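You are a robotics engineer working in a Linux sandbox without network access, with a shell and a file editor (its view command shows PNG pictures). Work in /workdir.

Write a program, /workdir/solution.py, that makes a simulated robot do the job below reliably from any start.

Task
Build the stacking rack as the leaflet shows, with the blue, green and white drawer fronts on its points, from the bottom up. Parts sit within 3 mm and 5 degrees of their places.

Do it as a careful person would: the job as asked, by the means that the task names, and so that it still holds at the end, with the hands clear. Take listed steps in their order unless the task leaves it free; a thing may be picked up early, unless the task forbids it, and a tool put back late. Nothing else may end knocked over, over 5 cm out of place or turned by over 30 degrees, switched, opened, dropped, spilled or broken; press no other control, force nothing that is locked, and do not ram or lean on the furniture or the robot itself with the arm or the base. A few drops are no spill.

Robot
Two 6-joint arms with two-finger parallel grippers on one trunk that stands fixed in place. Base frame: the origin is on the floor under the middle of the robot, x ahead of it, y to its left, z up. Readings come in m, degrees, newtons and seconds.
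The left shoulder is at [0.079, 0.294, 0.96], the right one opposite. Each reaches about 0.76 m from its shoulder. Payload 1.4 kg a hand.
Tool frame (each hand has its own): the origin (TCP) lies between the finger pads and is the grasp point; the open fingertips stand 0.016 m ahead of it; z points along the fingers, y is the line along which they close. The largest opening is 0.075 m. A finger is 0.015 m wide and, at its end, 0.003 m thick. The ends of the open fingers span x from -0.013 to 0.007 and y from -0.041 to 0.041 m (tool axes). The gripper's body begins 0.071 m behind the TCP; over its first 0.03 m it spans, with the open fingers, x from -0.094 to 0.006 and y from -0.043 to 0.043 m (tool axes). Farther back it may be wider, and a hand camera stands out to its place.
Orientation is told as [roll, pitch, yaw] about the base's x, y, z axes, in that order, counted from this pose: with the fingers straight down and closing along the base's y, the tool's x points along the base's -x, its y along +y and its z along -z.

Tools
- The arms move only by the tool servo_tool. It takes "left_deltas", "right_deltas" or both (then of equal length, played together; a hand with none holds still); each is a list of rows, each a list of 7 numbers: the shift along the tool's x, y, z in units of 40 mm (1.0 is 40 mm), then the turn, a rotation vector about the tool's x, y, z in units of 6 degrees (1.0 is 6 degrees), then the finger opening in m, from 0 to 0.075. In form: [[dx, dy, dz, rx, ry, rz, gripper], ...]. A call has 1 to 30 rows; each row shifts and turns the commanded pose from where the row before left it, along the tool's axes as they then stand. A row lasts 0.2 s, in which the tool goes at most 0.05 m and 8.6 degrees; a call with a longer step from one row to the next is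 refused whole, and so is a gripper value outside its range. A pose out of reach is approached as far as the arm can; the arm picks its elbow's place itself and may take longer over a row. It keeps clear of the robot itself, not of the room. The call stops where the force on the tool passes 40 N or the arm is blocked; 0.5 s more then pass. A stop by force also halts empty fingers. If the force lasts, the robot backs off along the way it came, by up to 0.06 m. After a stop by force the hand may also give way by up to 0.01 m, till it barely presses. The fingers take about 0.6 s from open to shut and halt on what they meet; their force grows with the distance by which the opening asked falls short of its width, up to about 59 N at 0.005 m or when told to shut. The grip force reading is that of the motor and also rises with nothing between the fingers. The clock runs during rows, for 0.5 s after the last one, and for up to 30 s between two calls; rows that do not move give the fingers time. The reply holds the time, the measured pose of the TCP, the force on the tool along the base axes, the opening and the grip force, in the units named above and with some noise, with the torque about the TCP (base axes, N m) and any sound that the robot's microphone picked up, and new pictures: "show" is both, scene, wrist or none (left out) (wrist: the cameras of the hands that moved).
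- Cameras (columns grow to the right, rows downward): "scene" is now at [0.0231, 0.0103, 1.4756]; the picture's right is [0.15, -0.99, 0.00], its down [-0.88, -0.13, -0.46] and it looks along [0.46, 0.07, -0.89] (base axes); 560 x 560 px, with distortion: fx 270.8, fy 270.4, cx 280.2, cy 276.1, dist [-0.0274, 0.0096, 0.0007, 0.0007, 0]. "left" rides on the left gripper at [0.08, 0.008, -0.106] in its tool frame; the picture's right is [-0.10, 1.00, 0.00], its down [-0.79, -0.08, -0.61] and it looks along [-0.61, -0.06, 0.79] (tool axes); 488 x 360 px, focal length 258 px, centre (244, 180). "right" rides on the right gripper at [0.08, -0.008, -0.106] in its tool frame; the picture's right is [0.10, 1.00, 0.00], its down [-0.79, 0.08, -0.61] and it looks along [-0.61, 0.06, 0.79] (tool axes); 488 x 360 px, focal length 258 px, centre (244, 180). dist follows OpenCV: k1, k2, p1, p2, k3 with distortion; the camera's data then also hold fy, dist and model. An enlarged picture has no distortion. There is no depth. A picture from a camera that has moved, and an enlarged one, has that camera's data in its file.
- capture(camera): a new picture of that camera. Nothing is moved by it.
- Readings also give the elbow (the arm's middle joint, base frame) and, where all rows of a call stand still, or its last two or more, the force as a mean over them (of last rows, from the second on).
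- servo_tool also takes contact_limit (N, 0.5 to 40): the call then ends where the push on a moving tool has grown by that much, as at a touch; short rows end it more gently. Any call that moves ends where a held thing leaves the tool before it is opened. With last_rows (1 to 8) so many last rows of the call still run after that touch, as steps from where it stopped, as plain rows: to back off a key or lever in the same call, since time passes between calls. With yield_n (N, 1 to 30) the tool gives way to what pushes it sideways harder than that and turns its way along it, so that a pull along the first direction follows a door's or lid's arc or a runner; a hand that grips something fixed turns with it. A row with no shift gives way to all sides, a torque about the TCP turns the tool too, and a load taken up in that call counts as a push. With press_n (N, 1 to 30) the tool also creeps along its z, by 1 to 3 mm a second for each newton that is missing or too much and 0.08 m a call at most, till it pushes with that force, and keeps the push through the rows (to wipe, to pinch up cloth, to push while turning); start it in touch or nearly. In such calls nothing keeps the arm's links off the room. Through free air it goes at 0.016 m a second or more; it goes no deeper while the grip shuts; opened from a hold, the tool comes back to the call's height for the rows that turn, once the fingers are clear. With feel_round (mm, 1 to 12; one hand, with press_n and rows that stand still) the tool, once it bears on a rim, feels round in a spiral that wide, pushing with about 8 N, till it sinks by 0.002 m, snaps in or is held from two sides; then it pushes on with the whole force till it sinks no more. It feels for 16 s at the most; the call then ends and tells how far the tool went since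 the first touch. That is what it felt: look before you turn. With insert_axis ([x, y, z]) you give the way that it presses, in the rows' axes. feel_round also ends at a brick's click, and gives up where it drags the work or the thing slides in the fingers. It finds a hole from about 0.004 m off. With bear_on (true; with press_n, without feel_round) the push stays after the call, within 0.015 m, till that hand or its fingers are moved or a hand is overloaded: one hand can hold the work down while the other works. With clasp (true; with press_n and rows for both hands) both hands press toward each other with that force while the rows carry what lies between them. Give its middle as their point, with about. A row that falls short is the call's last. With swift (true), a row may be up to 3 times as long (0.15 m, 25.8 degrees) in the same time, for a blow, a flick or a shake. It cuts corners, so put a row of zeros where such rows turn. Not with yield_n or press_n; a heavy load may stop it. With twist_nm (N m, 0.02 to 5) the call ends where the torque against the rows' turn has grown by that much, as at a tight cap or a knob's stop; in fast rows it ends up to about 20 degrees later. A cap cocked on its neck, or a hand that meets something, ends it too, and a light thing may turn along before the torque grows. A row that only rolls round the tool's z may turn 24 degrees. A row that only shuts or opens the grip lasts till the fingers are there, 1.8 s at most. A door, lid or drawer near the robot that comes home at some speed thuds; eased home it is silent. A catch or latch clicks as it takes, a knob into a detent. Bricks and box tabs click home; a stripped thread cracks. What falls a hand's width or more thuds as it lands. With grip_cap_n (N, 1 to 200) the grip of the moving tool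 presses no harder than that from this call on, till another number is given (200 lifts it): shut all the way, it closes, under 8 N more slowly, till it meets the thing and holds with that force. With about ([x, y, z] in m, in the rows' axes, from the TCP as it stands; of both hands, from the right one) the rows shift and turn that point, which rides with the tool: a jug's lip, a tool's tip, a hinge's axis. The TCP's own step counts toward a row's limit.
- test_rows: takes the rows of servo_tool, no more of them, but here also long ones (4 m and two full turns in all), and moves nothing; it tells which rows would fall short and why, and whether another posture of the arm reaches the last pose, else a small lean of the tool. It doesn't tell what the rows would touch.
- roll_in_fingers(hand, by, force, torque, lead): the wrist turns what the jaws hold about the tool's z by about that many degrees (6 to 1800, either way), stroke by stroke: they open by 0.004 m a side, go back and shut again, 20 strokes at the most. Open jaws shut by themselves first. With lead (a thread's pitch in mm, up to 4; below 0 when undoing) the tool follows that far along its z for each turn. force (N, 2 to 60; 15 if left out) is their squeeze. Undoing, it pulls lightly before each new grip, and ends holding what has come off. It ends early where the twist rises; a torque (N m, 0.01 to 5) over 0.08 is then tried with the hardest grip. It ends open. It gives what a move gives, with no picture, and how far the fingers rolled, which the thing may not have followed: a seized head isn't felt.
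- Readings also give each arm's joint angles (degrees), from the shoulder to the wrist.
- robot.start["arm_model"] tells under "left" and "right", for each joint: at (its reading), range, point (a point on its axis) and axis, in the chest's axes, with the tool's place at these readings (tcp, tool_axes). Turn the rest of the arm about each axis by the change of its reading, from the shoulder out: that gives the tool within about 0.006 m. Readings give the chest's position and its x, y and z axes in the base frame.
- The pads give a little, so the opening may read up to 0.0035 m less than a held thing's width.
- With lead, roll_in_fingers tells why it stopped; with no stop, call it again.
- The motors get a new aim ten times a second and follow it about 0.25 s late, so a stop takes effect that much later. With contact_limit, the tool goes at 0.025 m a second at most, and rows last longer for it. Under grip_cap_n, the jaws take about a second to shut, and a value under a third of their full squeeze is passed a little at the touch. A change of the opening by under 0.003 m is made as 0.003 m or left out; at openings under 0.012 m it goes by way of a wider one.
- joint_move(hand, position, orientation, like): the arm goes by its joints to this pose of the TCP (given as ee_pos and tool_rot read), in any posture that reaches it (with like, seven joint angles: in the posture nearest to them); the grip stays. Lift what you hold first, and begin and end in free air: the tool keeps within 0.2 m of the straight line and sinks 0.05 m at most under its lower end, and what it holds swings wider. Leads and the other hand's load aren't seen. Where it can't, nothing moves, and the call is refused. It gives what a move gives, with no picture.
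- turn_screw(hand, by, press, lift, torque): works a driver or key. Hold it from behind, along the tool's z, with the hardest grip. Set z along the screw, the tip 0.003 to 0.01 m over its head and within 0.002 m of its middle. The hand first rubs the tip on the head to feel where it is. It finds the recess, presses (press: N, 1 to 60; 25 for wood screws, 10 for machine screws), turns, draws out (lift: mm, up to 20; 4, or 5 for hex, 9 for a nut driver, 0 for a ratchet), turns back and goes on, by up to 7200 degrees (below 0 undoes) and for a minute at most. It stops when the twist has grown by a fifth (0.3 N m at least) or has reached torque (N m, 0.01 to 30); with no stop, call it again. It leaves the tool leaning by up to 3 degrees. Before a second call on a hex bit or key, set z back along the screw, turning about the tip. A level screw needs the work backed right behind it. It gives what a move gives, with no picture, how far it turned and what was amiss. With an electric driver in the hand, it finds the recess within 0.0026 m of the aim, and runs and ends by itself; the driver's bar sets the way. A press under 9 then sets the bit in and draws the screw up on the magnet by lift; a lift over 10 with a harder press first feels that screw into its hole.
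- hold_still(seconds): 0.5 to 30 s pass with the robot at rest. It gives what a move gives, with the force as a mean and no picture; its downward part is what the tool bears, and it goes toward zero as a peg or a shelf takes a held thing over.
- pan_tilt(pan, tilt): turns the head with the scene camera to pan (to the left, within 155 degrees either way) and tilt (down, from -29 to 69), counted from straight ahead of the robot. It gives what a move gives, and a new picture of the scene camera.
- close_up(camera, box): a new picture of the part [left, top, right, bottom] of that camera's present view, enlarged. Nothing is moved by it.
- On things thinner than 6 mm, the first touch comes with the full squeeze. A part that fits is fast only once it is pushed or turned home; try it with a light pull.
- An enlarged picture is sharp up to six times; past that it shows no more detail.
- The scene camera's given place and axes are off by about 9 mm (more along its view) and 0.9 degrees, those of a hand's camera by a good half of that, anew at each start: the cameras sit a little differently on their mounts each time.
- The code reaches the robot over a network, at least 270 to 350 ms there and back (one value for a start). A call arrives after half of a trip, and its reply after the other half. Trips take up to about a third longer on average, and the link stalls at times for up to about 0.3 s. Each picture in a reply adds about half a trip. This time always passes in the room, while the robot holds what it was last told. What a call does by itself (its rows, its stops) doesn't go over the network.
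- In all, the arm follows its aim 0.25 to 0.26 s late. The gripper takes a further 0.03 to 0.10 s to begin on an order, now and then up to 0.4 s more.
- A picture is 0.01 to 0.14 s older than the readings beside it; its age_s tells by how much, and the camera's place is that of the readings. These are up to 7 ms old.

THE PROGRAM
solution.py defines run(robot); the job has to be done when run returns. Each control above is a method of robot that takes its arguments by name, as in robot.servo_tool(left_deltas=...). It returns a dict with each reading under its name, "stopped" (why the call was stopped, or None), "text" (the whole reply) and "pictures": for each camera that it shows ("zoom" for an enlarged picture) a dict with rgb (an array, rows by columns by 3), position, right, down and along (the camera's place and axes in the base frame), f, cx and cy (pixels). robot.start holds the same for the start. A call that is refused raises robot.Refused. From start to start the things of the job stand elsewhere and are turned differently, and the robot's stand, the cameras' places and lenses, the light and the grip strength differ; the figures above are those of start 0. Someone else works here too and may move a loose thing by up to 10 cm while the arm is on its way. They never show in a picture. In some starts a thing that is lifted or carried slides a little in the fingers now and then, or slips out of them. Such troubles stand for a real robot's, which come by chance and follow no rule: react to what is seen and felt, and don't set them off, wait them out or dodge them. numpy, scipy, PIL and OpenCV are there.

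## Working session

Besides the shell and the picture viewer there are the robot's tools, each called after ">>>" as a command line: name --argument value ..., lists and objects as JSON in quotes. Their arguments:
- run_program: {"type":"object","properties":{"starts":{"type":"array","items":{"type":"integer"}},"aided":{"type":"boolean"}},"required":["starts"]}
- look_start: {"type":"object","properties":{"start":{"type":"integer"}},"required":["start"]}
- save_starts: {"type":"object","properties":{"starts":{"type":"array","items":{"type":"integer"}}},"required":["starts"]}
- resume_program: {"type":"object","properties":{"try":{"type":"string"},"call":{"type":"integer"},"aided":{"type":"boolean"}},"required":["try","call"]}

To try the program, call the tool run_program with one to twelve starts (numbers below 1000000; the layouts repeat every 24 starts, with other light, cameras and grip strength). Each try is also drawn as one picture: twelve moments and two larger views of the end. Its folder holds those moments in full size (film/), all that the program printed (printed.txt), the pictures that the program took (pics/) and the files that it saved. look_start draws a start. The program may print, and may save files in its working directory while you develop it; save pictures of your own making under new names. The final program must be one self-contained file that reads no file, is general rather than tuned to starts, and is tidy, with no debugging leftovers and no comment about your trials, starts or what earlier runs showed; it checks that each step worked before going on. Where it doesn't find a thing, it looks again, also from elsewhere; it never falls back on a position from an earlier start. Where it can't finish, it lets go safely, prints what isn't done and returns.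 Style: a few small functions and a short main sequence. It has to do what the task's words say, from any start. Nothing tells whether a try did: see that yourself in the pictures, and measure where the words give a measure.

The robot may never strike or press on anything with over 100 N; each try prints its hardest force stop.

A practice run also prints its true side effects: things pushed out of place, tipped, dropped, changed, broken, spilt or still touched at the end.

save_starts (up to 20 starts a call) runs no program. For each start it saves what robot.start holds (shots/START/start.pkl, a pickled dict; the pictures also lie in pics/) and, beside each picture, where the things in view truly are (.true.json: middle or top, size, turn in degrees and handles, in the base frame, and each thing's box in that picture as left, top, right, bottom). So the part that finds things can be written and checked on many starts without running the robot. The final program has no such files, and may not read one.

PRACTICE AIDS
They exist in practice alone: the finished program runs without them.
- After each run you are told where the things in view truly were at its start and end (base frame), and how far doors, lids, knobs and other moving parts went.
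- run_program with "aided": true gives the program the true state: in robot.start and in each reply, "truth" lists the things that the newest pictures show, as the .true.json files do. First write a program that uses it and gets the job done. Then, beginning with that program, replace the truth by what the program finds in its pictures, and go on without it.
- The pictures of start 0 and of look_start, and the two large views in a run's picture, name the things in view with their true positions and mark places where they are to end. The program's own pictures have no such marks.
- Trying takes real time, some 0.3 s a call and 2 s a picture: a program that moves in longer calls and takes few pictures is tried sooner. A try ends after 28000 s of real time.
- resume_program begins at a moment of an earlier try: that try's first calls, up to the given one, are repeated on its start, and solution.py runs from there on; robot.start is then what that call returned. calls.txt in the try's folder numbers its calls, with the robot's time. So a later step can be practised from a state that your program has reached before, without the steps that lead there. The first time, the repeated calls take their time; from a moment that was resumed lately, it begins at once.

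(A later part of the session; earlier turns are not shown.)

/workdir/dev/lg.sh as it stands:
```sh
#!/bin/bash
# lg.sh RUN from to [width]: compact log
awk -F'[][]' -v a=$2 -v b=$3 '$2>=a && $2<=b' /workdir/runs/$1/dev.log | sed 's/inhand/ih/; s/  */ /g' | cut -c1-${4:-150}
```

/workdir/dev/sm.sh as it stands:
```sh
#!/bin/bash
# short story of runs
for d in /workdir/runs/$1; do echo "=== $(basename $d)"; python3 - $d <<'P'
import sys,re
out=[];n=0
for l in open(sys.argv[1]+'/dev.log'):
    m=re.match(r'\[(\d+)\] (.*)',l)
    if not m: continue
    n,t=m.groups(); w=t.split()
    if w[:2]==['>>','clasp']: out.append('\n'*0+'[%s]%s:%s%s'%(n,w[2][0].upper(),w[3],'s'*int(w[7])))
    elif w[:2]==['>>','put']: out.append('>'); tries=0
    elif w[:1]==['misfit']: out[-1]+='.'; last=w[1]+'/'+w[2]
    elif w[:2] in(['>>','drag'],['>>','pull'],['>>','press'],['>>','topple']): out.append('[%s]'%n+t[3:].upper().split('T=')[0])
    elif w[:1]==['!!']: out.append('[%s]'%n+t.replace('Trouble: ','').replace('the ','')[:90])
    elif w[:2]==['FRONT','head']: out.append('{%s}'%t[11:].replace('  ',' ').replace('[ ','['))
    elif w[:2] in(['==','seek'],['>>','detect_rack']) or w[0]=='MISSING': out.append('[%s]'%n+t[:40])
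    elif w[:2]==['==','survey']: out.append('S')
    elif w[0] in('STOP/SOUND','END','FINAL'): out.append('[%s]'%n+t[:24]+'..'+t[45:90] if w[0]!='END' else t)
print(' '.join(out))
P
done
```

>>> run_program --starts '[144,145,146,147,148,149,150,151,152,153,154,155]' --aided true

```text
start 144: the program ran to its end; ended at 3060 s after 1304 calls; force stops 0; side effects: none; picture: runs/021_start144/film.png
truly, at the start (base frame, m): rack base middle [0.588, 0.299, 0.764], turned -93.0 degrees; pointed rail middle [0.446, 0.032, 0.751], turned 77.0 degrees; pointed rail middle [0.564, -0.056, 0.751], turned -94.0 degrees; blue slab front middle [0.524, 0.576, 0.761], turned -86.0 degrees; rack post middle [0.37, -0.079, 0.785], turned -122.0 degrees; rack post middle [0.426, -0.054, 0.785], turned -61.0 degrees; rack post middle [0.517, -0.158, 0.785], turned -93.0 degrees; rack post middle [0.627, -0.151, 0.785], turned -101.0 degrees; pointed rail middle [0.486, 0.101, 0.751], turned -90.0 degrees; pointed rail middle [0.446, -0.306, 0.751], turned 77.0 degrees; green slab front middle [0.655, 0.57, 0.761], turned -84.0 degrees; rack post middle [0.404, -0.131, 0.785], turned -107.0 degrees; rack post middle [0.465, -0.166, 0.785], turned -115.0 degrees; rack post middle [0.507, -0.206, 0.785], turned -89.0 degrees; rack post middle [0.653, -0.212, 0.785], turned -54.0 degrees; pointed rail middle [0.765, 0.176, 0.751], turned 44.0 degrees
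truly, at the end (base frame, m): rack base middle [0.497, 0.274, 0.764], turned -139.0 degrees; pointed rail middle [0.562, 0.329, 0.771], turned 41.0 degrees; pointed rail middle [0.562, 0.329, 0.845], turned -139.0 degrees; blue slab front middle [0.497, 0.274, 0.803], turned -139.0 degrees; rack post middle [0.52, 0.377, 0.817], turned 87.0 degrees; rack post middle [0.604, 0.282, 0.891], turned -94.0 degrees; rack post middle [0.475, 0.169, 0.891], turned -87.0 degrees; pointed rail middle [0.434, 0.218, 0.771], turned -139.0 degrees; pointed rail middle [0.561, 0.329, 0.919], turned 41.0 degrees; green slab front middle [0.497, 0.274, 0.877], turned -139.0 degrees; rack post middle [0.475, 0.169, 0.817], turned -104.0 degrees; rack post middle [0.391, 0.266, 0.817], turned 6.0 degrees; rack post middle [0.52, 0.377, 0.891], turned -10.0 degrees; rack post middle [0.392, 0.266, 0.891], turned 6.0 degrees; pointed rail middle [0.433, 0.218, 0.919], turned 41.0 degrees; pointed rail middle [0.434, 0.217, 0.845], turned 41.0 degrees
[345] Trouble: the post has slipped.
[494] Trouble: the tie cannot be lined up.
[543] Trouble: the tie cannot be lined up.
[599] Trouble: the white front is not where it was expected.
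[689] Trouble: the tie does not go home.
[989] Trouble: the left arm fell short: stopped in row 8 (left hand): the held thing left the tool; the commanded pose is now the measured one.
[1251] Trouble: the left arm fell short: stopped in row 8 (left hand): the held thing left the tool; the commanded pose is now the measured one.
[1303] Giving up: the work makes no headway.
[1304] Not fitted: tie.

start 145: the program ran to its end; ended at 1156 s after 480 calls; force stops 0; side effects: none; picture: runs/021_start145/film.png
truly, at the start (base frame, m): rack base middle [0.511, 0.203, 0.764], turned -97.0 degrees; pointed rail middle [0.293, -0.057, 0.751], turned 139.0 degrees; pointed rail middle [0.404, -0.068, 0.751], turned -3.0 degrees; blue slab front middle [0.429, 0.494, 0.761], turned -91.0 degrees; rack post middle [0.303, -0.165, 0.785], turned -85.0 degrees; rack post middle [0.386, -0.187, 0.785], turned -84.0 degrees; rack post middle [0.559, -0.199, 0.785], turned -91.0 degrees; rack post middle [0.475, -0.213, 0.785], turned -57.0 degrees; pointed rail middle [0.522, -0.346, 0.751], turned 36.0 degrees; pointed rail middle [0.473, -0.036, 0.751], turned -2.0 degrees; green slab front middle [0.579, 0.534, 0.761], turned -91.0 degrees; rack post middle [0.259, -0.22, 0.785], turned -106.0 degrees; rack post middle [0.314, -0.286, 0.785], turned -72.0 degrees; rack post middle [0.373, -0.289, 0.785], turned -110.0 degrees; rack post middle [0.4, -0.242, 0.785], turned -75.0 degrees; pointed rail middle [0.531, -0.071, 0.751], turned 175.0 degrees
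truly, at the end (base frame, m): rack base middle [0.422, 0.179, 0.764], turned -66.0 degrees; pointed rail middle [0.388, 0.257, 0.771], turned -66.0 degrees; pointed rail middle [0.458, 0.102, 0.771], turned 114.0 degrees; blue slab front middle [0.422, 0.179, 0.803], turned -66.0 degrees; rack post middle [0.329, 0.23, 0.817], turned -117.0 degrees; rack post middle [0.399, 0.076, 0.891], turned -82.0 degrees; rack post middle [0.399, 0.076, 0.817], turned -47.0 degrees; pointed rail middle [0.458, 0.102, 0.919], turned 114.0 degrees; pointed rail middle [0.458, 0.102, 0.845], turned 114.0 degrees; green slab front middle [0.423, 0.179, 0.877], turned -66.0 degrees; rack post middle [0.446, 0.283, 0.891], turned 13.0 degrees; rack post middle [0.329, 0.231, 0.891], turned 21.0 degrees; rack post middle [0.516, 0.128, 0.891], turned 12.0 degrees; pointed rail middle [0.388, 0.257, 0.845], turned -66.0 degrees; pointed rail middle [0.388, 0.257, 0.919], turned -66.0 degrees; white slab front middle [0.423, 0.18, 0.951], turned -65.0 degrees
[480] The rack is built.

start 146: the program ran to its end; ended at 2468 s after 1071 calls; force stops 0; side effects: none; picture: runs/021_start146/film.png
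truly, at the start (base frame, m): rack base middle [0.51, 0.265, 0.764], turned -91.0 degrees; pointed rail middle [0.337, -0.011, 0.751], turned -1.0 degrees; pointed rail middle [0.441, 0.049, 0.751], turned 12.0 degrees; blue slab front middle [0.473, 0.554, 0.761], turned -89.0 degrees; rack post middle [0.451, -0.068, 0.785], turned -108.0 degrees; rack post middle [0.376, -0.139, 0.785], turned -107.0 degrees; rack post middle [0.46, -0.132, 0.785], turned -86.0 degrees; rack post middle [0.602, -0.062, 0.785], turned -119.0 degrees; pointed rail middle [0.702, 0.044, 0.751], turned -6.0 degrees; pointed rail middle [0.503, 0.033, 0.751], turned 2.0 degrees; green slab front middle [0.624, 0.575, 0.761], turned -86.0 degrees; rack post middle [0.297, -0.127, 0.785], turned -103.0 degrees; rack post middle [0.426, -0.243, 0.785], turned -69.0 degrees; rack post middle [0.626, -0.135, 0.785], turned -101.0 degrees; rack post middle [0.536, -0.209, 0.785], turned -67.0 degrees; pointed rail middle [0.613, 0.054, 0.751], turned -1.0 degrees
truly, at the end (base frame, m): rack base middle [0.479, 0.331, 0.764], turned -126.0 degrees; pointed rail middle [0.429, 0.263, 0.845], turned 54.0 degrees; pointed rail middle [0.429, 0.263, 0.771], turned 54.0 degrees; blue slab front middle [0.478, 0.332, 0.803], turned -126.0 degrees; rack post middle [0.478, 0.438, 0.817], turned 56.0 degrees; rack post middle [0.48, 0.225, 0.817], turned -85.0 degrees; rack post middle [0.377, 0.301, 0.817], turned 44.0 degrees; pointed rail middle [0.428, 0.264, 0.919], turned 53.0 degrees; pointed rail middle [0.529, 0.4, 0.771], turned 54.0 degrees; green slab front middle [0.479, 0.332, 0.877], turned -126.0 degrees; rack post middle [0.478, 0.438, 0.891], turned 90.0 degrees; rack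 post middle [0.48, 0.225, 0.891], turned -66.0 degrees; rack post middle [0.377, 0.301, 0.891], turned 20.0 degrees; pointed rail middle [0.53, 0.4, 0.919], turned 54.0 degrees; pointed rail middle [0.53, 0.4, 0.845], turned 54.0 degrees; white slab front middle [0.477, 0.334, 0.951], turned -128.0 degrees
[430] Trouble: the fingers cannot be brought to the rail.
[1069] Giving up: the work makes no headway.
[1071] Not fitted: tie.

start 147: the program ran to its end; ended at 1186 s after 519 calls; force stops 0; side effects: none; picture: runs/021_start147/film.png
truly, at the start (base frame, m): rack base middle [0.495, 0.3, 0.764], turned -90.0 degrees; pointed rail middle [0.356, 0.051, 0.751], turned 19.0 degrees; pointed rail middle [0.286, -0.004, 0.751], turned 1.0 degrees; blue slab front middle [0.479, 0.636, 0.761], turned -87.0 degrees; rack post middle [0.344, -0.107, 0.785], turned -118.0 degrees; rack post middle [0.446, -0.108, 0.785], turned -99.0 degrees; rack post middle [0.509, -0.094, 0.785], turned -107.0 degrees; rack post middle [0.558, -0.102, 0.785], turned -77.0 degrees; pointed rail middle [0.457, 0.013, 0.751], turned 156.0 degrees; pointed rail middle [0.75, 0.241, 0.751], turned -112.0 degrees; green slab front middle [0.62, 0.657, 0.761], turned -101.0 degrees; rack post middle [0.35, -0.172, 0.785], turned -80.0 degrees; rack post middle [0.491, -0.198, 0.785], turned -86.0 degrees; rack post middle [0.618, -0.15, 0.785], turned -67.0 degrees; rack post middle [0.569, -0.163, 0.785], turned -77.0 degrees; pointed rail middle [0.549, 0.037, 0.751], turned 169.0 degrees
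truly, at the end (base frame, m): rack base middle [0.404, 0.27, 0.764], turned -75.0 degrees; pointed rail middle [0.427, 0.188, 0.845], turned 105.0 degrees; pointed rail middle [0.427, 0.188, 0.771], turned 105.0 degrees; blue slab front middle [0.403, 0.27, 0.803], turned -75.0 degrees; rack post middle [0.365, 0.171, 0.817], turned -39.0 degrees; rack post middle [0.321, 0.336, 0.817], turned -136.0 degrees; rack post middle [0.489, 0.204, 0.891], turned -19.0 degrees; pointed rail middle [0.383, 0.353, 0.771], turned -75.0 degrees; pointed rail middle [0.427, 0.188, 0.919], turned -75.0 degrees; green slab front middle [0.405, 0.271, 0.877], turned -75.0 degrees; rack post middle [0.445, 0.369, 0.891], turned -25.0 degrees; rack post middle [0.321, 0.335, 0.891], turned -5.0 degrees; rack post middle [0.365, 0.172, 0.891], turned -54.0 degrees; pointed rail middle [0.383, 0.353, 0.845], turned -75.0 degrees; pointed rail middle [0.383, 0.352, 0.919], turned -75.0 degrees; white slab front middle [0.404, 0.269, 0.951], turned -75.0 degrees
[47] Trouble: the base is not where it was expected.
[519] The rack is built.

start 148: the program ran to its end; ended at 1299 s after 568 calls; force stops 0; side effects: none; picture: runs/021_start148/film.png
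truly, at the start (base frame, m): rack base middle [0.57, 0.265, 0.764], turned 2.0 degrees; pointed rail middle [0.325, 0.021, 0.751], turned 6.0 degrees; pointed rail middle [0.396, 0.04, 0.751], turned 1.0 degrees; blue slab front middle [0.472, 0.659, 0.761], turned -87.0 degrees; rack post middle [0.339, -0.092, 0.785], turned -86.0 degrees; rack post middle [0.407, -0.104, 0.785], turned -94.0 degrees; rack post middle [0.544, 0.013, 0.785], turned -88.0 degrees; rack post middle [0.59, 0.026, 0.785], turned -115.0 degrees; pointed rail middle [0.452, -0.004, 0.751], turned -2.0 degrees; pointed rail middle [0.5, 0.018, 0.751], turned -2.0 degrees; green slab front middle [0.615, 0.64, 0.761], turned -74.0 degrees; rack post middle [0.363, -0.19, 0.785], turned -90.0 degrees; rack post middle [0.41, -0.195, 0.785], turned -115.0 degrees; rack post middle [0.537, -0.095, 0.785], turned -100.0 degrees; rack post middle [0.496, -0.166, 0.785], turned -94.0 degrees; pointed rail middle [0.739, 0.092, 0.751], turned -130.0 degrees
truly, at the end (base frame, m): rack base middle [0.487, 0.269, 0.764], turned 36.0 degrees; pointed rail middle [0.419, 0.219, 0.771], turned 36.0 degrees; blue slab front middle [0.486, 0.27, 0.803], turned -144.0 degrees; rack post middle [0.456, 0.167, 0.817], turned -143.0 degrees; rack post middle [0.594, 0.266, 0.891], turned -108.0 degrees; pointed rail middle [0.419, 0.219, 0.845], turned 36.0 degrees; green slab front middle [0.487, 0.269, 0.877], turned -144.0 degrees; rack post middle [0.381, 0.271, 0.817], turned 19.0 degrees; rack post middle [0.456, 0.167, 0.891], turned -106.0 degrees; rack post middle [0.381, 0.271, 0.891], turned 36.0 degrees; pointed rail middle [0.557, 0.319, 0.919], turned -145.0 degrees; pointed rail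 middle [0.419, 0.219, 0.919], turned -144.0 degrees; white slab front middle [0.486, 0.27, 0.951], turned -144.0 degrees; tie bar middle [0.45, 0.321, 0.926], turned -144.0 degrees; tie bar middle [0.525, 0.216, 0.926], turned 36.0 degrees
[98] Trouble: the rail is not where it was expected.
[568] The rack is built.

start 149: the program ran to its end; ended at 1943 s after 843 calls; force stops 0; side effects: none; picture: runs/021_start149/film.png
truly, at the start (base frame, m): rack base middle [0.502, 0.299, 0.764], turned -92.0 degrees; pointed rail middle [0.316, 0.012, 0.751], turned 18.0 degrees; pointed rail middle [0.398, 0.024, 0.751], turned -4.0 degrees; blue slab front middle [0.493, 0.664, 0.761], turned -102.0 degrees; rack post middle [0.349, -0.108, 0.785], turned -88.0 degrees; rack post middle [0.481, -0.046, 0.785], turned -100.0 degrees; rack post middle [0.43, -0.092, 0.785], turned -75.0 degrees; rack post middle [0.549, -0.1, 0.785], turned -105.0 degrees; pointed rail middle [0.549, 0.082, 0.751], turned 29.0 degrees; pointed rail middle [0.352, -0.157, 0.751], turned 84.0 degrees; green slab front middle [0.642, 0.654, 0.761], turned -85.0 degrees; rack post middle [0.411, -0.208, 0.785], turned -87.0 degrees; rack post middle [0.487, -0.208, 0.785], turned -86.0 degrees; rack post middle [0.494, -0.118, 0.785], turned -58.0 degrees; rack post middle [0.573, -0.148, 0.785], turned -115.0 degrees; pointed rail middle [0.761, 0.082, 0.751], turned -65.0 degrees
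truly, at the end (base frame, m): rack base middle [0.471, 0.366, 0.764], turned -127.0 degrees; pointed rail middle [0.523, 0.433, 0.771], turned 53.0 degrees; pointed rail middle [0.42, 0.298, 0.771], turned 53.0 degrees; blue slab front middle [0.471, 0.365, 0.803], turned -127.0 degrees; rack post middle [0.471, 0.259, 0.817], turned -100.0 degrees; rack post middle [0.472, 0.472, 0.817], turned 80.0 degrees; rack post middle [0.472, 0.472, 0.891], turned 26.0 degrees; pointed rail middle [0.42, 0.298, 0.845], turned 53.0 degrees; green slab front middle [0.471, 0.366, 0.877], turned -127.0 degrees; rack post middle [0.574, 0.395, 0.891], turned -64.0 degrees; rack post middle [0.471, 0.259, 0.891], turned -75.0 degrees; rack post middle [0.369, 0.336, 0.817], turned 86.0 degrees; rack post middle [0.369, 0.336, 0.891], turned 14.0 degrees; pointed rail middle [0.42, 0.297, 0.919], turned -127.0 degrees; pointed rail middle [0.523, 0.433, 0.919], turned -127.0 degrees; white slab front middle [0.472, 0.366, 0.951], turned 53.0 degrees
[428] Trouble: the left arm fell short: stopped in row 8 (left hand): the held thing left the tool; the commanded pose is now the measured one.
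[787] Trouble: the left arm fell short: stopped in row 4 (left hand): the held thing left the tool; the commanded pose is now the measured one.
[843] The rack is built.

start 150: the program ran to its end; ended at 2346 s after 1057 calls; force stops 0; side effects: none; picture: runs/021_start150/film.png
truly, at the start (base frame, m): rack base middle [0.547, 0.224, 0.764], turned -89.0 degrees; pointed rail middle [0.362, 0.011, 0.751], turned -9.0 degrees; pointed rail middle [0.397, -0.354, 0.751], turned 127.0 degrees; blue slab front middle [0.513, 0.502, 0.761], turned -90.0 degrees; rack post middle [0.366, -0.168, 0.785], turned -110.0 degrees; rack post middle [0.551, -0.073, 0.785], turned -117.0 degrees; rack post middle [0.629, -0.059, 0.785], turned -122.0 degrees; rack post middle [0.717, -0.099, 0.785], turned -56.0 degrees; pointed rail middle [0.456, -0.027, 0.751], turned 27.0 degrees; pointed rail middle [0.673, 0.19, 0.751], turned -174.0 degrees; green slab front middle [0.635, 0.485, 0.761], turned -82.0 degrees; rack post middle [0.341, -0.256, 0.785], turned -92.0 degrees; rack post middle [0.483, -0.254, 0.785], turned -104.0 degrees; rack post middle [0.536, -0.207, 0.785], turned -102.0 degrees; rack post middle [0.742, -0.221, 0.785], turned -80.0 degrees; pointed rail middle [0.639, 0.008, 0.751], turned -77.0 degrees
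truly, at the end (base frame, m): rack base middle [0.504, 0.174, 0.764], turned -65.0 degrees; pointed rail middle [0.468, 0.251, 0.771], turned 115.0 degrees; pointed rail middle [0.54, 0.097, 0.845], turned 115.0 degrees; blue slab front middle [0.503, 0.173, 0.803], turned -65.0 degrees; rack post middle [0.526, 0.278, 0.817], turned -58.0 degrees; rack post middle [0.41, 0.224, 0.891], turned -1.0 degrees; pointed rail middle [0.54, 0.097, 0.771], turned 115.0 degrees; pointed rail middle [0.468, 0.251, 0.919], turned -65.0 degrees; green slab front middle [0.503, 0.174, 0.877], turned -65.0 degrees; rack post middle [0.41, 0.224, 0.817], turned -126.0 degrees; rack post middle [0.482, 0.07, 0.817], turned -60.0 degrees; rack post middle [0.482, 0.071, 0.891], turned -89.0 degrees; pointed rail middle [0.468, 0.251, 0.845], turned -65.0 degrees; pointed rail middle [0.54, 0.097, 0.919], turned -65.0 degrees; white slab front middle [0.501, 0.172, 0.951], turned -64.0 degrees; tie bar middle [0.56, 0.405, 0.746], turned 18.0 degrees
[48] Trouble: the base is not where it was expected.
[489] Trouble: the fingers missed the tie.
[608] Trouble: the left arm fell short: stopped in row 8 (left hand): the held thing left the tool; the commanded pose is now the measured one.
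[727] Trouble: the left arm fell short: stopped in row 5 (left hand): the held thing left the tool; the commanded pose is now the measured one.
[947] Trouble: the left arm fell short: stopped in row 8 (left hand): the held thing left the tool; the commanded pose is now the measured one.
[1056] Giving up: the work makes no headway.
[1057] Not fitted: tie.

start 151: the program ran to its end; ended at 1214 s after 525 calls; force stops 0; side effects: none; picture: runs/021_start151/film.png
truly, at the start (base frame, m): rack base middle [0.498, 0.26, 0.764], turned 88.0 degrees; pointed rail middle [0.313, 0.093, 0.751], turned -5.0 degrees; pointed rail middle [0.375, 0.05, 0.751], turned 2.0 degrees; blue slab front middle [0.472, 0.613, 0.761], turned -91.0 degrees; rack post middle [0.325, -0.106, 0.785], turned -80.0 degrees; rack post middle [0.371, -0.072, 0.785], turned -82.0 degrees; rack post middle [0.482, -0.1, 0.785], turned -104.0 degrees; rack post middle [0.524, -0.096, 0.785], turned -80.0 degrees; pointed rail middle [0.442, 0.04, 0.751], turned 0.0 degrees; pointed rail middle [0.477, -0.228, 0.751], turned 97.0 degrees; green slab front middle [0.591, 0.658, 0.761], turned -89.0 degrees; rack post middle [0.38, -0.15, 0.785], turned -98.0 degrees; rack post middle [0.316, -0.174, 0.785], turned -101.0 degrees; rack post middle [0.592, -0.072, 0.785], turned -103.0 degrees; rack post middle [0.502, -0.161, 0.785], turned -106.0 degrees; pointed rail middle [0.554, 0.059, 0.751], turned -116.0 degrees
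truly, at the end (base frame, m): rack base middle [0.469, 0.327, 0.764], turned 57.0 degrees; pointed rail middle [0.516, 0.398, 0.845], turned 57.0 degrees; pointed rail middle [0.515, 0.398, 0.771], turned 57.0 degrees; blue slab front middle [0.468, 0.328, 0.803], turned -123.0 degrees; rack post middle [0.462, 0.433, 0.817], turned 78.0 degrees; rack post middle [0.569, 0.363, 0.891], turned -121.0 degrees; rack post middle [0.476, 0.221, 0.891], turned -69.0 degrees; pointed rail middle [0.423, 0.256, 0.845], turned 57.0 degrees; pointed rail middle [0.516, 0.399, 0.919], turned 57.0 degrees; green slab front middle [0.469, 0.327, 0.877], turned -123.0 degrees; rack post middle [0.369, 0.291, 0.817], turned -72.0 degrees; rack post middle [0.476, 0.221, 0.817], turned -74.0 degrees; rack post middle [0.369, 0.291, 0.891], turned 2.0 degrees; rack post middle [0.462, 0.433, 0.891], turned 46.0 degrees; pointed rail middle [0.422, 0.256, 0.771], turned -123.0 degrees; pointed rail middle [0.423, 0.256, 0.919], turned 57.0 degrees
[525] The rack is built.

start 152: the program ran to its end; ended at 1543 s after 647 calls; force stops 0; side effects: none; picture: runs/021_start152/film.png
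truly, at the start (base frame, m): rack base middle [0.738, 0.089, 0.764], turned -3.0 degrees; pointed rail middle [0.402, -0.417, 0.751], turned 78.0 degrees; pointed rail middle [0.387, -0.118, 0.751], turned 0.0 degrees; blue slab front middle [0.472, 0.465, 0.761], turned -90.0 degrees; rack post middle [0.333, -0.243, 0.785], turned -114.0 degrees; rack post middle [0.337, -0.162, 0.785], turned -97.0 degrees; rack post middle [0.439, -0.24, 0.785], turned -88.0 degrees; rack post middle [0.498, -0.203, 0.785], turned -71.0 degrees; pointed rail middle [0.487, -0.082, 0.751], turned 7.0 degrees; pointed rail middle [0.523, 0.143, 0.751], turned 173.0 degrees; green slab front middle [0.598, 0.482, 0.761], turned 100.0 degrees; rack post middle [0.373, -0.321, 0.785], turned -86.0 degrees; rack post middle [0.296, -0.289, 0.785], turned -90.0 degrees; rack post middle [0.539, -0.195, 0.785], turned -85.0 degrees; rack post middle [0.544, -0.351, 0.785], turned -76.0 degrees; pointed rail middle [0.785, -0.159, 0.751], turned 49.0 degrees
truly, at the end (base frame, m): rack base middle [0.469, 0.21, 0.764], turned 17.0 degrees; pointed rail middle [0.551, 0.236, 0.919], turned 17.0 degrees; pointed rail middle [0.551, 0.235, 0.845], turned 17.0 degrees; blue slab front middle [0.469, 0.211, 0.803], turned -163.0 degrees; rack post middle [0.57, 0.175, 0.891], turned -99.0 degrees; rack post middle [0.407, 0.124, 0.817], turned 7.0 degrees; pointed rail middle [0.388, 0.185, 0.771], turned 18.0 degrees; green slab front middle [0.468, 0.211, 0.877], turned 18.0 degrees; rack post middle [0.369, 0.246, 0.891], turned -69.0 degrees; rack post middle [0.369, 0.246, 0.817], turned 48.0 degrees; rack post middle [0.531, 0.296, 0.891], turned 37.0 degrees; rack post middle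 [0.407, 0.124, 0.891], turned -8.0 degrees; pointed rail middle [0.388, 0.185, 0.919], turned -163.0 degrees; pointed rail middle [0.388, 0.185, 0.845], turned -162.0 degrees; white slab front middle [0.469, 0.211, 0.951], turned -162.0 degrees; tie bar middle [0.45, 0.272, 0.926], turned -163.0 degrees
[47] Trouble: the rail is not where it was expected.
[301] Trouble: the right arm fell short: stopped in row 6 (right hand): the held thing left the tool; the commanded pose is now the measured one.
[573] Trouble: the base is not where it was expected.
[647] The rack is built.

start 153: the program ran to its end; ended at 1522 s after 603 calls; force stops 0; side effects: none; picture: runs/021_start153/film.png
truly, at the start (base frame, m): rack base middle [0.519, 0.113, 0.764], turned -81.0 degrees; pointed rail middle [0.3, -0.081, 0.751], turned 3.0 degrees; pointed rail middle [0.365, -0.046, 0.751], turned 8.0 degrees; blue slab front middle [0.465, 0.417, 0.761], turned -91.0 degrees; rack post middle [0.371, -0.256, 0.785], turned -119.0 degrees; rack post middle [0.415, -0.236, 0.785], turned -79.0 degrees; rack post middle [0.5, -0.143, 0.785], turned -86.0 degrees; rack post middle [0.63, -0.194, 0.785], turned -80.0 degrees; pointed rail middle [0.43, -0.117, 0.751], turned -4.0 degrees; pointed rail middle [0.759, 0.069, 0.751], turned 142.0 degrees; green slab front middle [0.614, 0.417, 0.761], turned -106.0 degrees; rack post middle [0.317, -0.244, 0.785], turned -127.0 degrees; rack post middle [0.469, -0.23, 0.785], turned -114.0 degrees; rack post middle [0.543, -0.226, 0.785], turned -74.0 degrees; rack post middle [0.513, -0.291, 0.785], turned -91.0 degrees; pointed rail middle [0.63, -0.096, 0.751], turned 89.0 degrees
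truly, at the end (base frame, m): rack base middle [0.506, 0.144, 0.764], turned -65.0 degrees; pointed rail middle [0.471, 0.222, 0.771], turned 114.0 degrees; pointed rail middle [0.542, 0.067, 0.771], turned 115.0 degrees; blue slab front middle [0.507, 0.144, 0.803], turned -65.0 degrees; rack post middle [0.6, 0.093, 0.891], turned -37.0 degrees; rack post middle [0.529, 0.248, 0.891], turned 4.0 degrees; rack post middle [0.412, 0.196, 0.891], turned -54.0 degrees; pointed rail middle [0.541, 0.067, 0.845], turned 114.0 degrees; pointed rail middle [0.471, 0.222, 0.919], turned 114.0 degrees; green slab front middle [0.507, 0.145, 0.877], turned -66.0 degrees; rack post middle [0.483, 0.04, 0.891], turned -90.0 degrees; rack post middle [0.412, 0.195, 0.817], turned -73.0 degrees; rack post middle [0.483, 0.04, 0.817], turned -65.0 degrees; pointed rail middle [0.542, 0.067, 0.919], turned 114.0 degrees; pointed rail middle [0.471, 0.222, 0.845], turned 115.0 degrees; white slab front middle [0.505, 0.144, 0.951], turned -66.0 degrees
[403] Trouble: the rail is not where it was expected.
[420] Trouble: the right arm fell short: stopped in row 6 (right hand): the held thing left the tool; the commanded pose is now the measured one.
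[603] The rack is built.

start 154: the program ran to its end; ended at 2998 s after 1309 calls; force stops 0; side effects: none; picture: runs/021_start154/film.png
truly, at the start (base frame, m): rack base middle [0.508, 0.174, 0.764], turned -85.0 degrees; pointed rail middle [0.307, -0.048, 0.751], turned 179.0 degrees; pointed rail middle [0.484, -0.426, 0.751], turned -102.0 degrees; blue slab front middle [0.477, 0.497, 0.761], turned -87.0 degrees; rack post middle [0.322, -0.236, 0.785], turned -106.0 degrees; rack post middle [0.393, -0.145, 0.785], turned -54.0 degrees; rack post middle [0.57, -0.193, 0.785], turned -92.0 degrees; rack post middle [0.491, -0.236, 0.785], turned -102.0 degrees; pointed rail middle [0.442, -0.11, 0.751], turned 0.0 degrees; pointed rail middle [0.777, -0.149, 0.751], turned -158.0 degrees; green slab front middle [0.595, 0.493, 0.761], turned -90.0 degrees; rack post middle [0.324, -0.294, 0.785], turned -84.0 degrees; rack post middle [0.517, -0.189, 0.785], turned -73.0 degrees; rack post middle [0.436, -0.268, 0.785], turned -88.0 degrees; rack post middle [0.628, -0.205, 0.785], turned -103.0 degrees; pointed rail middle [0.534, -0.057, 0.751], turned -150.0 degrees
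truly, at the end (base frame, m): rack base middle [0.463, 0.16, 0.764], turned -63.0 degrees; pointed rail middle [0.502, 0.084, 0.771], turned -63.0 degrees; pointed rail middle [0.425, 0.236, 0.845], turned -63.0 degrees; blue slab front middle [0.464, 0.159, 0.803], turned -63.0 degrees; rack post middle [0.482, 0.264, 0.817], turned -20.0 degrees; rack post middle [0.368, 0.207, 0.817], turned -122.0 degrees; pointed rail middle [0.502, 0.084, 0.845], turned -63.0 degrees; pointed rail middle [0.502, 0.084, 0.919], turned -63.0 degrees; green slab front middle [0.464, 0.16, 0.877], turned -64.0 degrees; rack post middle [0.445, 0.055, 0.891], turned -47.0 degrees; rack post middle [0.445, 0.055, 0.817], turned -19.0 degrees; rack post middle [0.368, 0.207, 0.891], turned -93.0 degrees; pointed rail middle [0.424, 0.236, 0.771], turned -63.0 degrees; pointed rail middle [0.424, 0.236, 0.919], turned -63.0 degrees; white slab front middle [0.461, 0.158, 0.951], turned -62.0 degrees; tie bar middle [0.521, 0.188, 0.926], turned -63.0 degrees
[81] Trouble: the rail is not where it was expected.
[401] Trouble: the rail is not where it was expected.
[436] Trouble: the right arm fell short: stopped in row 10 (right hand): the held thing left the tool; the commanded pose is now the measured one.
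[470] Trouble: the rail is not where it was expected.
[527] Trouble: a rail was not to be seen.
[663] Trouble: the tie does not go home.
[732] Trouble: the tie does not go home.
[1308] Giving up: the work makes no headway.
[1309] Not fitted: tie.

start 155: the program ran to its end; ended at 2421 s after 1033 calls; force stops 0; side effects: none; picture: runs/021_start155/film.png
truly, at the start (base frame, m): rack base middle [0.494, 0.189, 0.764], turned 119.0 degrees; pointed rail middle [0.273, -0.015, 0.751], turned -171.0 degrees; pointed rail middle [0.334, -0.06, 0.751], turned 0.0 degrees; blue slab front middle [0.425, 0.543, 0.761], turned -88.0 degrees; rack post middle [0.266, -0.181, 0.785], turned -59.0 degrees; rack post middle [0.377, -0.084, 0.785], turned -83.0 degrees; rack post middle [0.441, -0.101, 0.785], turned -119.0 degrees; rack post middle [0.454, -0.211, 0.785], turned -110.0 degrees; pointed rail middle [0.576, -0.077, 0.751], turned 64.0 degrees; pointed rail middle [0.44, -0.364, 0.751], turned 117.0 degrees; green slab front middle [0.558, 0.475, 0.761], turned -81.0 degrees; rack post middle [0.266, -0.124, 0.785], turned -91.0 degrees; rack post middle [0.358, -0.257, 0.785], turned -68.0 degrees; rack post middle [0.538, -0.19, 0.785], turned -74.0 degrees; rack post middle [0.512, -0.247, 0.785], turned -62.0 degrees; pointed rail middle [0.662, -0.22, 0.751], turned -23.0 degrees
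truly, at the end (base frame, m): rack base middle [0.494, 0.189, 0.764], turned 119.0 degrees; pointed rail middle [0.535, 0.115, 0.771], turned -61.0 degrees; pointed rail middle [0.535, 0.114, 0.845], turned 119.0 degrees; blue slab front middle [0.494, 0.189, 0.803], turned -61.0 degrees; rack post middle [0.397, 0.234, 0.817], turned -45.0 degrees; pointed rail middle [0.454, 0.264, 0.771], turned 119.0 degrees; pointed rail middle [0.453, 0.264, 0.845], turned 119.0 degrees; green slab front middle [0.494, 0.19, 0.877], turned -62.0 degrees; rack post middle [0.479, 0.084, 0.817], turned -120.0 degrees; rack post middle [0.479, 0.084, 0.891], turned -95.0 degrees; rack post middle [0.397, 0.234, 0.891], turned 39.0 degrees; pointed rail middle [0.535, 0.114, 0.919], turned -62.0 degrees; pointed rail middle [0.453, 0.264, 0.919], turned 118.0 degrees; white slab front middle [0.492, 0.188, 0.951], turned 120.0 degrees; tie bar middle [0.55, 0.22, 0.926], turned -62.0 degrees; tie bar middle [0.493, 0.513, 0.746], turned 12.0 degrees
[33] Trouble: the rail is not where it was expected.
[208] Trouble: the right arm fell short: stopped in row 1 (right hand): the held thing left the tool; the commanded pose is now the measured one.
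[1032] Giving up: the work makes no headway.
[1033] Not fitted: tie.
```

```bash
cd /workdir/dev; for s in 144 146 150 154 155; do ./sm.sh 021_start$s | sed 's/.*wh3 >[.]* S {wh3[^}]*} \(\[[0-9]*\]L:ti\)/&/' | awk '{i=index($0,":wh3"); print substr($0,i>6?i-6:1,700)}'; done; ./lg.sh 021_start146 500 575 170 | head -120
```

```text
=== 021_start144
[596]L:wh3 [599]!! white front is not where it was expected. S [607]L:wh3 >..... S {wh3 [0.4 -0.3] } [630]L:ti5 >......................... [689]!! tie does not go home. >... S [706]L:ti5 >............... [748]L:ti4 >.. [765]L:ti4 >.. [779]L:ti4 >.. [794]L:ti4 >.. [808]L:ti4 >.. [822]L:ti4 >.. [837]L:ti4 >.. [851]L:ti4 >.. [865]L:ti4 >.. [879]L:ti4 >.. [893]L:ti4 >.. [907]L:ti4 >.. [921]L:ti4 >... [938]L:ti4 >.. [952]L:ti4 >... [967]L:ti4 >.. [982]L:ti4 [988]STOP/SOUND stopped in ro..held thing left the tool; the commanded pose  [989]!! left arm fell short: stopped in row 8 (left hand): held thing left tool; commanded pose S [998]L:ti4 >.. [1013]L:ti4 >.. [1029]L:ti4 >.. [1043]L:ti4 >... [105
=== 021_start146
[464]L:wh3 >.... S {wh3 [0.9 -0.3] } [486]L:ti4 >.......... [513]L:ti5 >.. [527]L:ti5 >.. [541]L:ti5 >.. [555]L:ti5 >.. [569]L:ti5 >.. [583]L:ti5 >.. [597]L:ti5 >.. [612]L:ti5 >.. [626]L:ti5 >.. [640]L:ti5 >.. [654]L:ti5 >.. [668]L:ti5 >.. [682]L:ti5 >.. [698]L:ti5 >.. [712]L:ti5 >.. [726]L:ti5 >.. [740]L:ti5 >.. [754]L:ti5 >.. [768]L:ti5 >.. [782]L:ti5 >.. [797]L:ti5 >.. [811]L:ti5 >.. [826]L:ti5 >.. [840]L:ti5 >.. [854]L:ti5 >.. [868]L:ti5 >.. [882]L:ti5 >.. [896]L:ti5 >... [912]L:ti5 >.. [927]L:ti5 >.. [941]L:ti5 >.. [956]L:ti5 >.. [970]L:ti5 >.. [984]L:ti5 >.. [998]L:ti5 >.. [1012]L:ti5 >.. [1027]L:ti5 >.. [1041]L:ti5 >.. [1055]L:ti5 >.. [1069]!! Giving up: work makes no headway. [1071]!
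=== 021_start150
[444]L:wh3 >.... S {wh3 [-0.2 0. ] } [466]L:ti4 >.... [481]L:ti5 [489]!! fingers missed tie. S [497]L:ti5 >.. [513]L:ti5 >.. [530]L:ti5 >.. [544]L:ti5 >.. [559]L:ti5 >.. [573]L:ti5 >.. [587]L:ti5 >.. [601]L:ti5 [607]STOP/SOUND stopped in ro..held thing left the tool; the commanded pose  [608]!! left arm fell short: stopped in row 8 (left hand): held thing left tool; commanded pose S [617]L:ti5 >.. [632]L:ti5 >.. [646]L:ti5 >.. [661]L:ti5 >.. [675]L:ti5 >.. [689]L:ti5 >.. [703]L:ti5 >.. [717]L:ti5 > [726]STOP/SOUND stopped in ro..held thing left the tool; the commanded pose  [727]!! left arm fell short: stopped in row 5 (left hand): held thing left tool; commanded pose S [736]L:ti5 >.. [750]L
=== 021_start154
[565]L:wh3 >..... S {wh3 [-2.6 -0.8] } [589]L:wh3 >... S {wh3 [-0.4 -0.7] } [610]L:ti5 >.................... [663]!! tie does not go home. >... S [680]L:ti5 >.................... [732]!! tie does not go home. >... S [749]L:ti5 >......... [778]L:ti4 >.. [793]L:ti4 >.. [807]L:ti4 >.. [821]L:ti4 >.. [835]L:ti4 >.. [849]L:ti4 >.. [863]L:ti4 >.. [879]L:ti4 >.. [893]L:ti4 >.. [907]L:ti4 >.. [921]L:ti4 >.. [935]L:ti4 >.. [949]L:ti4 >.. [963]L:ti4 >.. [977]L:ti4 >.. [991]L:ti4 >.. [1005]L:ti4 >.. [1019]L:ti4 >.. [1033]L:ti4 >.. [1047]L:ti4 >.. [1061]L:ti4 >.. [1075]L:ti4 >.. [1090]L:ti4 >.. [1105]L:ti4 >.. [1121]L:ti4 >.. [1135]L:ti4 >.. [1149]L:ti4 >.. [1164]L:ti4 >.. [1178]L:ti4 >.. [1192]L:ti4 >.
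=== 021_start155
[405]L:wh3 >..... S {wh3 [0.2 -0.7] } [429]L:ti5 >................ [467]L:ti4 >.. [482]L:ti4 >.. [497]L:ti4 >.. [512]L:ti4 >.. [527]L:ti4 >.. [541]L:ti4 >.. [555]L:ti4 >.. [569]L:ti4 >.. [583]L:ti4 >.. [597]L:ti4 >.. [611]L:ti4 >.. [625]L:ti4 >.. [640]L:ti4 >.. [654]L:ti4 >.. [668]L:ti4 >.. [682]L:ti4 >.. [697]L:ti4 >.. [712]L:ti4 >... [727]L:ti4 >.. [741]L:ti4 >.. [755]L:ti4 >.. [770]L:ti4 >.. [784]L:ti4 >.. [799]L:ti4 >.. [813]L:ti4 >.. [827]L:ti4 >... [842]L:ti4 >.. [857]L:ti4 >.. [871]L:ti4 >.. [886]L:ti4 >.. [901]L:ti4 >... [917]L:ti4 >.. [931]L:ti4 >.. [945]L:ti4 >.. [960]L:ti4 >.. [976]L:ti4 >.. [990]L:ti4 >.. [1004]L:ti4 >.. [1018]L:ti4 >.. [1032]!! Giving up: work makes no headway. 
[500] see cam1.1mm/0.29 wh3:0.94 bl1:0.77 gr2:0.69 *ti4:0.93 ih [ 0. -0. -0. -0. -0. 0.]
[500] misfit 0.5 20.2
[501] see cam1.1mm/0.27 wh3:0.96 bl1:0.97 ra8:0.51 gr2:0.79 *ti4:0.91 ih [-0. 0. 0.1 -0. 0.2 0. ]
[501] misfit 1.8 13.2
[503] see cam0.4mm/0.29 wh3:0.97 bl1:0.97 gr2:0.74 po16:0.85 ra8:0.64 *ti4:0.92 ih [ 0. -0. 0. -0. -0. 0.]
[505] see cam1.0mm/0.37 wh3:0.94 po14:0.88 ra7:0.90 po12:0.80 ra6:0.93 ra9:0.86 po16:0.77 *ti4:0.92 ih [ 0. -0. 0. -0.1 -0. 0. ]
[506] see cam2.0mm/0.58 wh3:0.88 bl1:0.99 po16:0.89 gr2:0.55 ra8:0.43 *ti4:0.93 ih [ 0. -0. 0. -0. -0. 0.]
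[506] misfit 1.3 24.3
[507] see cam0.5mm/0.11 wh3:0.96 gr2:0.82 bl1:0.90 po16:0.77 ra8:0.31 *ti4:0.92 ih [ 0. -0. 0. -0. -0. 0.]
[507] misfit 0.9 25.1
[508] see cam0.4mm/0.08 wh3:0.91 bl1:0.96 gr2:0.61 po16:0.94 ra8:0.48 *ti4:0.91 ih [ 0. -0. 0. -0. 0. 0.]
[508] misfit 1.3 24.4
[509] see cam0.5mm/0.15 wh3:0.93 bl1:0.95 gr2:0.62 ra8:0.41 po16:0.90 *ti4:0.93 ih [ 0. -0. -0.1 0. -0.2 0.1]
[509] misfit 1.0 23.5
[510] see cam0.6mm/0.14 wh3:0.92 bl1:0.98 ra8:0.70 *ti4:0.90 ih [-0.1 0. -0. -0. 0.1 0. ]
[510] misfit 2.7 6.1
[510] >> release width 22.9 t=1249
[513] see cam1.3mm/0.13 wh3:0.97 gr2:0.93 bl1:0.95 ra7:0.78 po16:0.95 po14:0.64 *ti4:0.94
[513] misfit 0.6 0.5
[513] == fit done 18
[513] >> clasp left ti5 cost 0.9 skew 0 pitch 10 at [0.31 0.24 0.74] grip [-29. 0. 23.] head -0 t=1254
[515] see cam2.1mm/0.47 po17:0.82 ra11:0.91 bl1:0.95 po13:0.82 ba0:0.94 ra10:0.91 gr2:0.91 *ti5:0.81
[516] see cam1.1mm/0.14 po13:0.86 ra10:0.92 bl1:0.93 ba0:0.91 ra11:0.63 *ti5:0.74
[520] see cam0.7mm/0.24 po13:0.89 bl1:0.93 ra10:0.89 ba0:0.93 ra11:0.86 *ti5:0.81 ih [ 0.8 0.4 -4.9 -0. -0.7 -0.3]
[520] >> put ti5 [0.45 0.09 0.74] t=1274
[522] see cam1.5mm/0.59 ba0:0.96 po15:0.83 ra10:0.93 ra11:0.56 *ti5:0.74 ih [-0. 0. -0.3 -0.1 0.2 -0.1]
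[523] see cam1.2mm/0.07 ba0:0.95 po15:0.80 ra10:0.89 *ti5:0.75 ih [ 0. -0. -0.2 -0.1 -0. -0. ]
[523] misfit 2.0 20.7
[524] see cam1.3mm/0.09 ba0:0.95 ra10:0.76 po15:0.81 *ti5:0.77 ih [ 0.1 -0. -0.2 -0.1 -0.2 0. ]
[524] misfit 2.1 -2.4
[524] >> release width 22.9 t=1287
[527] see cam1.0mm/0.21 ba0:0.98 po15:0.84 ra10:0.92 *ti5:0.78
[527] == fit done 18
[527] >> clasp left ti5 cost 0.6 skew 0 pitch 10 at [0.45 0.09 0.74] grip [-35. 0. 23.] head -0 t=1293
[529] see cam1.7mm/0.19 ba0:0.97 po15:0.87 bl1:0.98 ra10:0.90 po18:0.90 ra11:0.82 *ti5:0.85
[530] see cam1.7mm/0.22 ba0:0.94 po15:0.71 ra10:0.69 po12:0.75 *ti5:0.79
[534] see cam1.1mm/0.19 po15:0.90 ba0:0.88 ra10:0.87 bl1:0.89 po12:0.93 *ti5:0.91 ih [-1.5 -0.4 0.3 -0.1 0.9 0.7]
[534] >> put ti5 [0.5 0.1 0.74] t=1307
[536] see cam0.8mm/0.20 ba0:0.93 po15:0.87 *ti5:0.91 ih [-0.1 0. -0.1 -0.1 0.1 -0. ]
[537] see cam0.2mm/0.04 ba0:0.95 *ti5:0.91 ih [-0. 0. -0. -0.1 0. -0. ]
[537] misfit 1.5 19.9
[538] see cam0.7mm/0.10 ba0:0.90 *ti5:0.90 ih [-0.1 0.1 0.3 -0. 0.4 -0.2]
[538] misfit 3.4 0.6
[538] >> release width 22.9 t=1319
[541] see cam0.4mm/0.56 po15:0.77 ba0:0.92 ra10:0.92 *ti5:0.84
[541] == fit done 18
[541] >> clasp left ti5 cost 0.6 skew 0 pitch 10 at [0.5 0.1 0.74] grip [-35. 0. 23.] head -0 t=1325
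[543] see cam0.4mm/0.06 po15:0.84 ba0:0.95 *ti5:0.84
[544] see cam1.0mm/0.14 ba0:0.94 *ti5:0.82
[548] see cam0.8mm/0.17 ba0:0.96 ra10:0.86 *ti5:0.91 ih [-1.8 -0.1 -0.1 -0.2 0.9 0.1]
[548] >> put ti5 [0.51 0.13 0.74] t=1339
[550] see cam1.1mm/0.13 ba0:0.97 po15:0.82 ra10:0.88 po18:0.88 ra11:0.71 *ti5:0.91 ih [-0. -0. -0. -0.1 0. -0. ]
[551] see cam0.8mm/0.22 ba0:0.94 po15:0.73 ra10:0.90 *ti5:0.90 ih [ 0. -0. 0. -0.1 -0. -0. ]
[551] misfit 1.6 17.6
[552] see cam1.2mm/0.09 ba0:0.91 po15:0.74 ra10:0.86 *ti5:0.91 ih [ 0. -0. 0.2 -0.1 0.2 -0. ]
[552] misfit 3.0 0.1
[552] >> release width 22.9 t=1350
[555] see cam0.7mm/0.14 ba0:0.95 po15:0.85 ra10:0.90 po18:0.85 ra11:0.70 *ti5:0.84
[555] == fit done 18
[555] >> clasp left ti5 cost 0.6 skew 0 pitch 10 at [0.51 0.13 0.74] grip [-35. 0. 23.] head -0 t=1356
[557] see cam0.6mm/0.08 ba0:0.98 po15:0.84 ra10:0.89 po18:0.75 ra11:0.83 po12:0.87 *ti5:0.84
[558] see cam0.7mm/0.13 ba0:0.96 po15:0.82 ra10:0.86 *ti5:0.83
[562] see cam0.2mm/0.08 ba0:0.95 po15:0.84 ra10:0.90 *ti5:0.92 ih [-1.5 -0. 0.7 -0. 0.9 0.3]
[562] >> put ti5 [0.5 0.07 0.74] t=1370
[564] see cam0.0mm/0.00 *ti5:0.91 ih [-0.1 0. -0.1 -0. 0. 0. ]
[565] see cam0.0mm/0.00 *ti5:0.90 ih [-0. -0. -0. -0.1 0. 0. ]
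[565] misfit 0.8 18.5
[566] see cam0.0mm/0.00 *ti5:0.90 ih [-0. -0.1 0.2 -0.1 0.2 0. ]
[566] misfit 3.6 -0.5
[566] >> release width 22.9 t=1380
[569] see cam1.2mm/0.23 *ti5:0.84
[569] == fit done 18
[569] >> clasp left ti5 cost 0.6 skew 0 pitch 10 at [0.5 0.07 0.74] grip [-35. 0. 23.] head -0 t=1386
[571] see cam0.6mm/0.09 *ti5:0.86
[572] see cam0.7mm/0.12 *ti5:0.83
```

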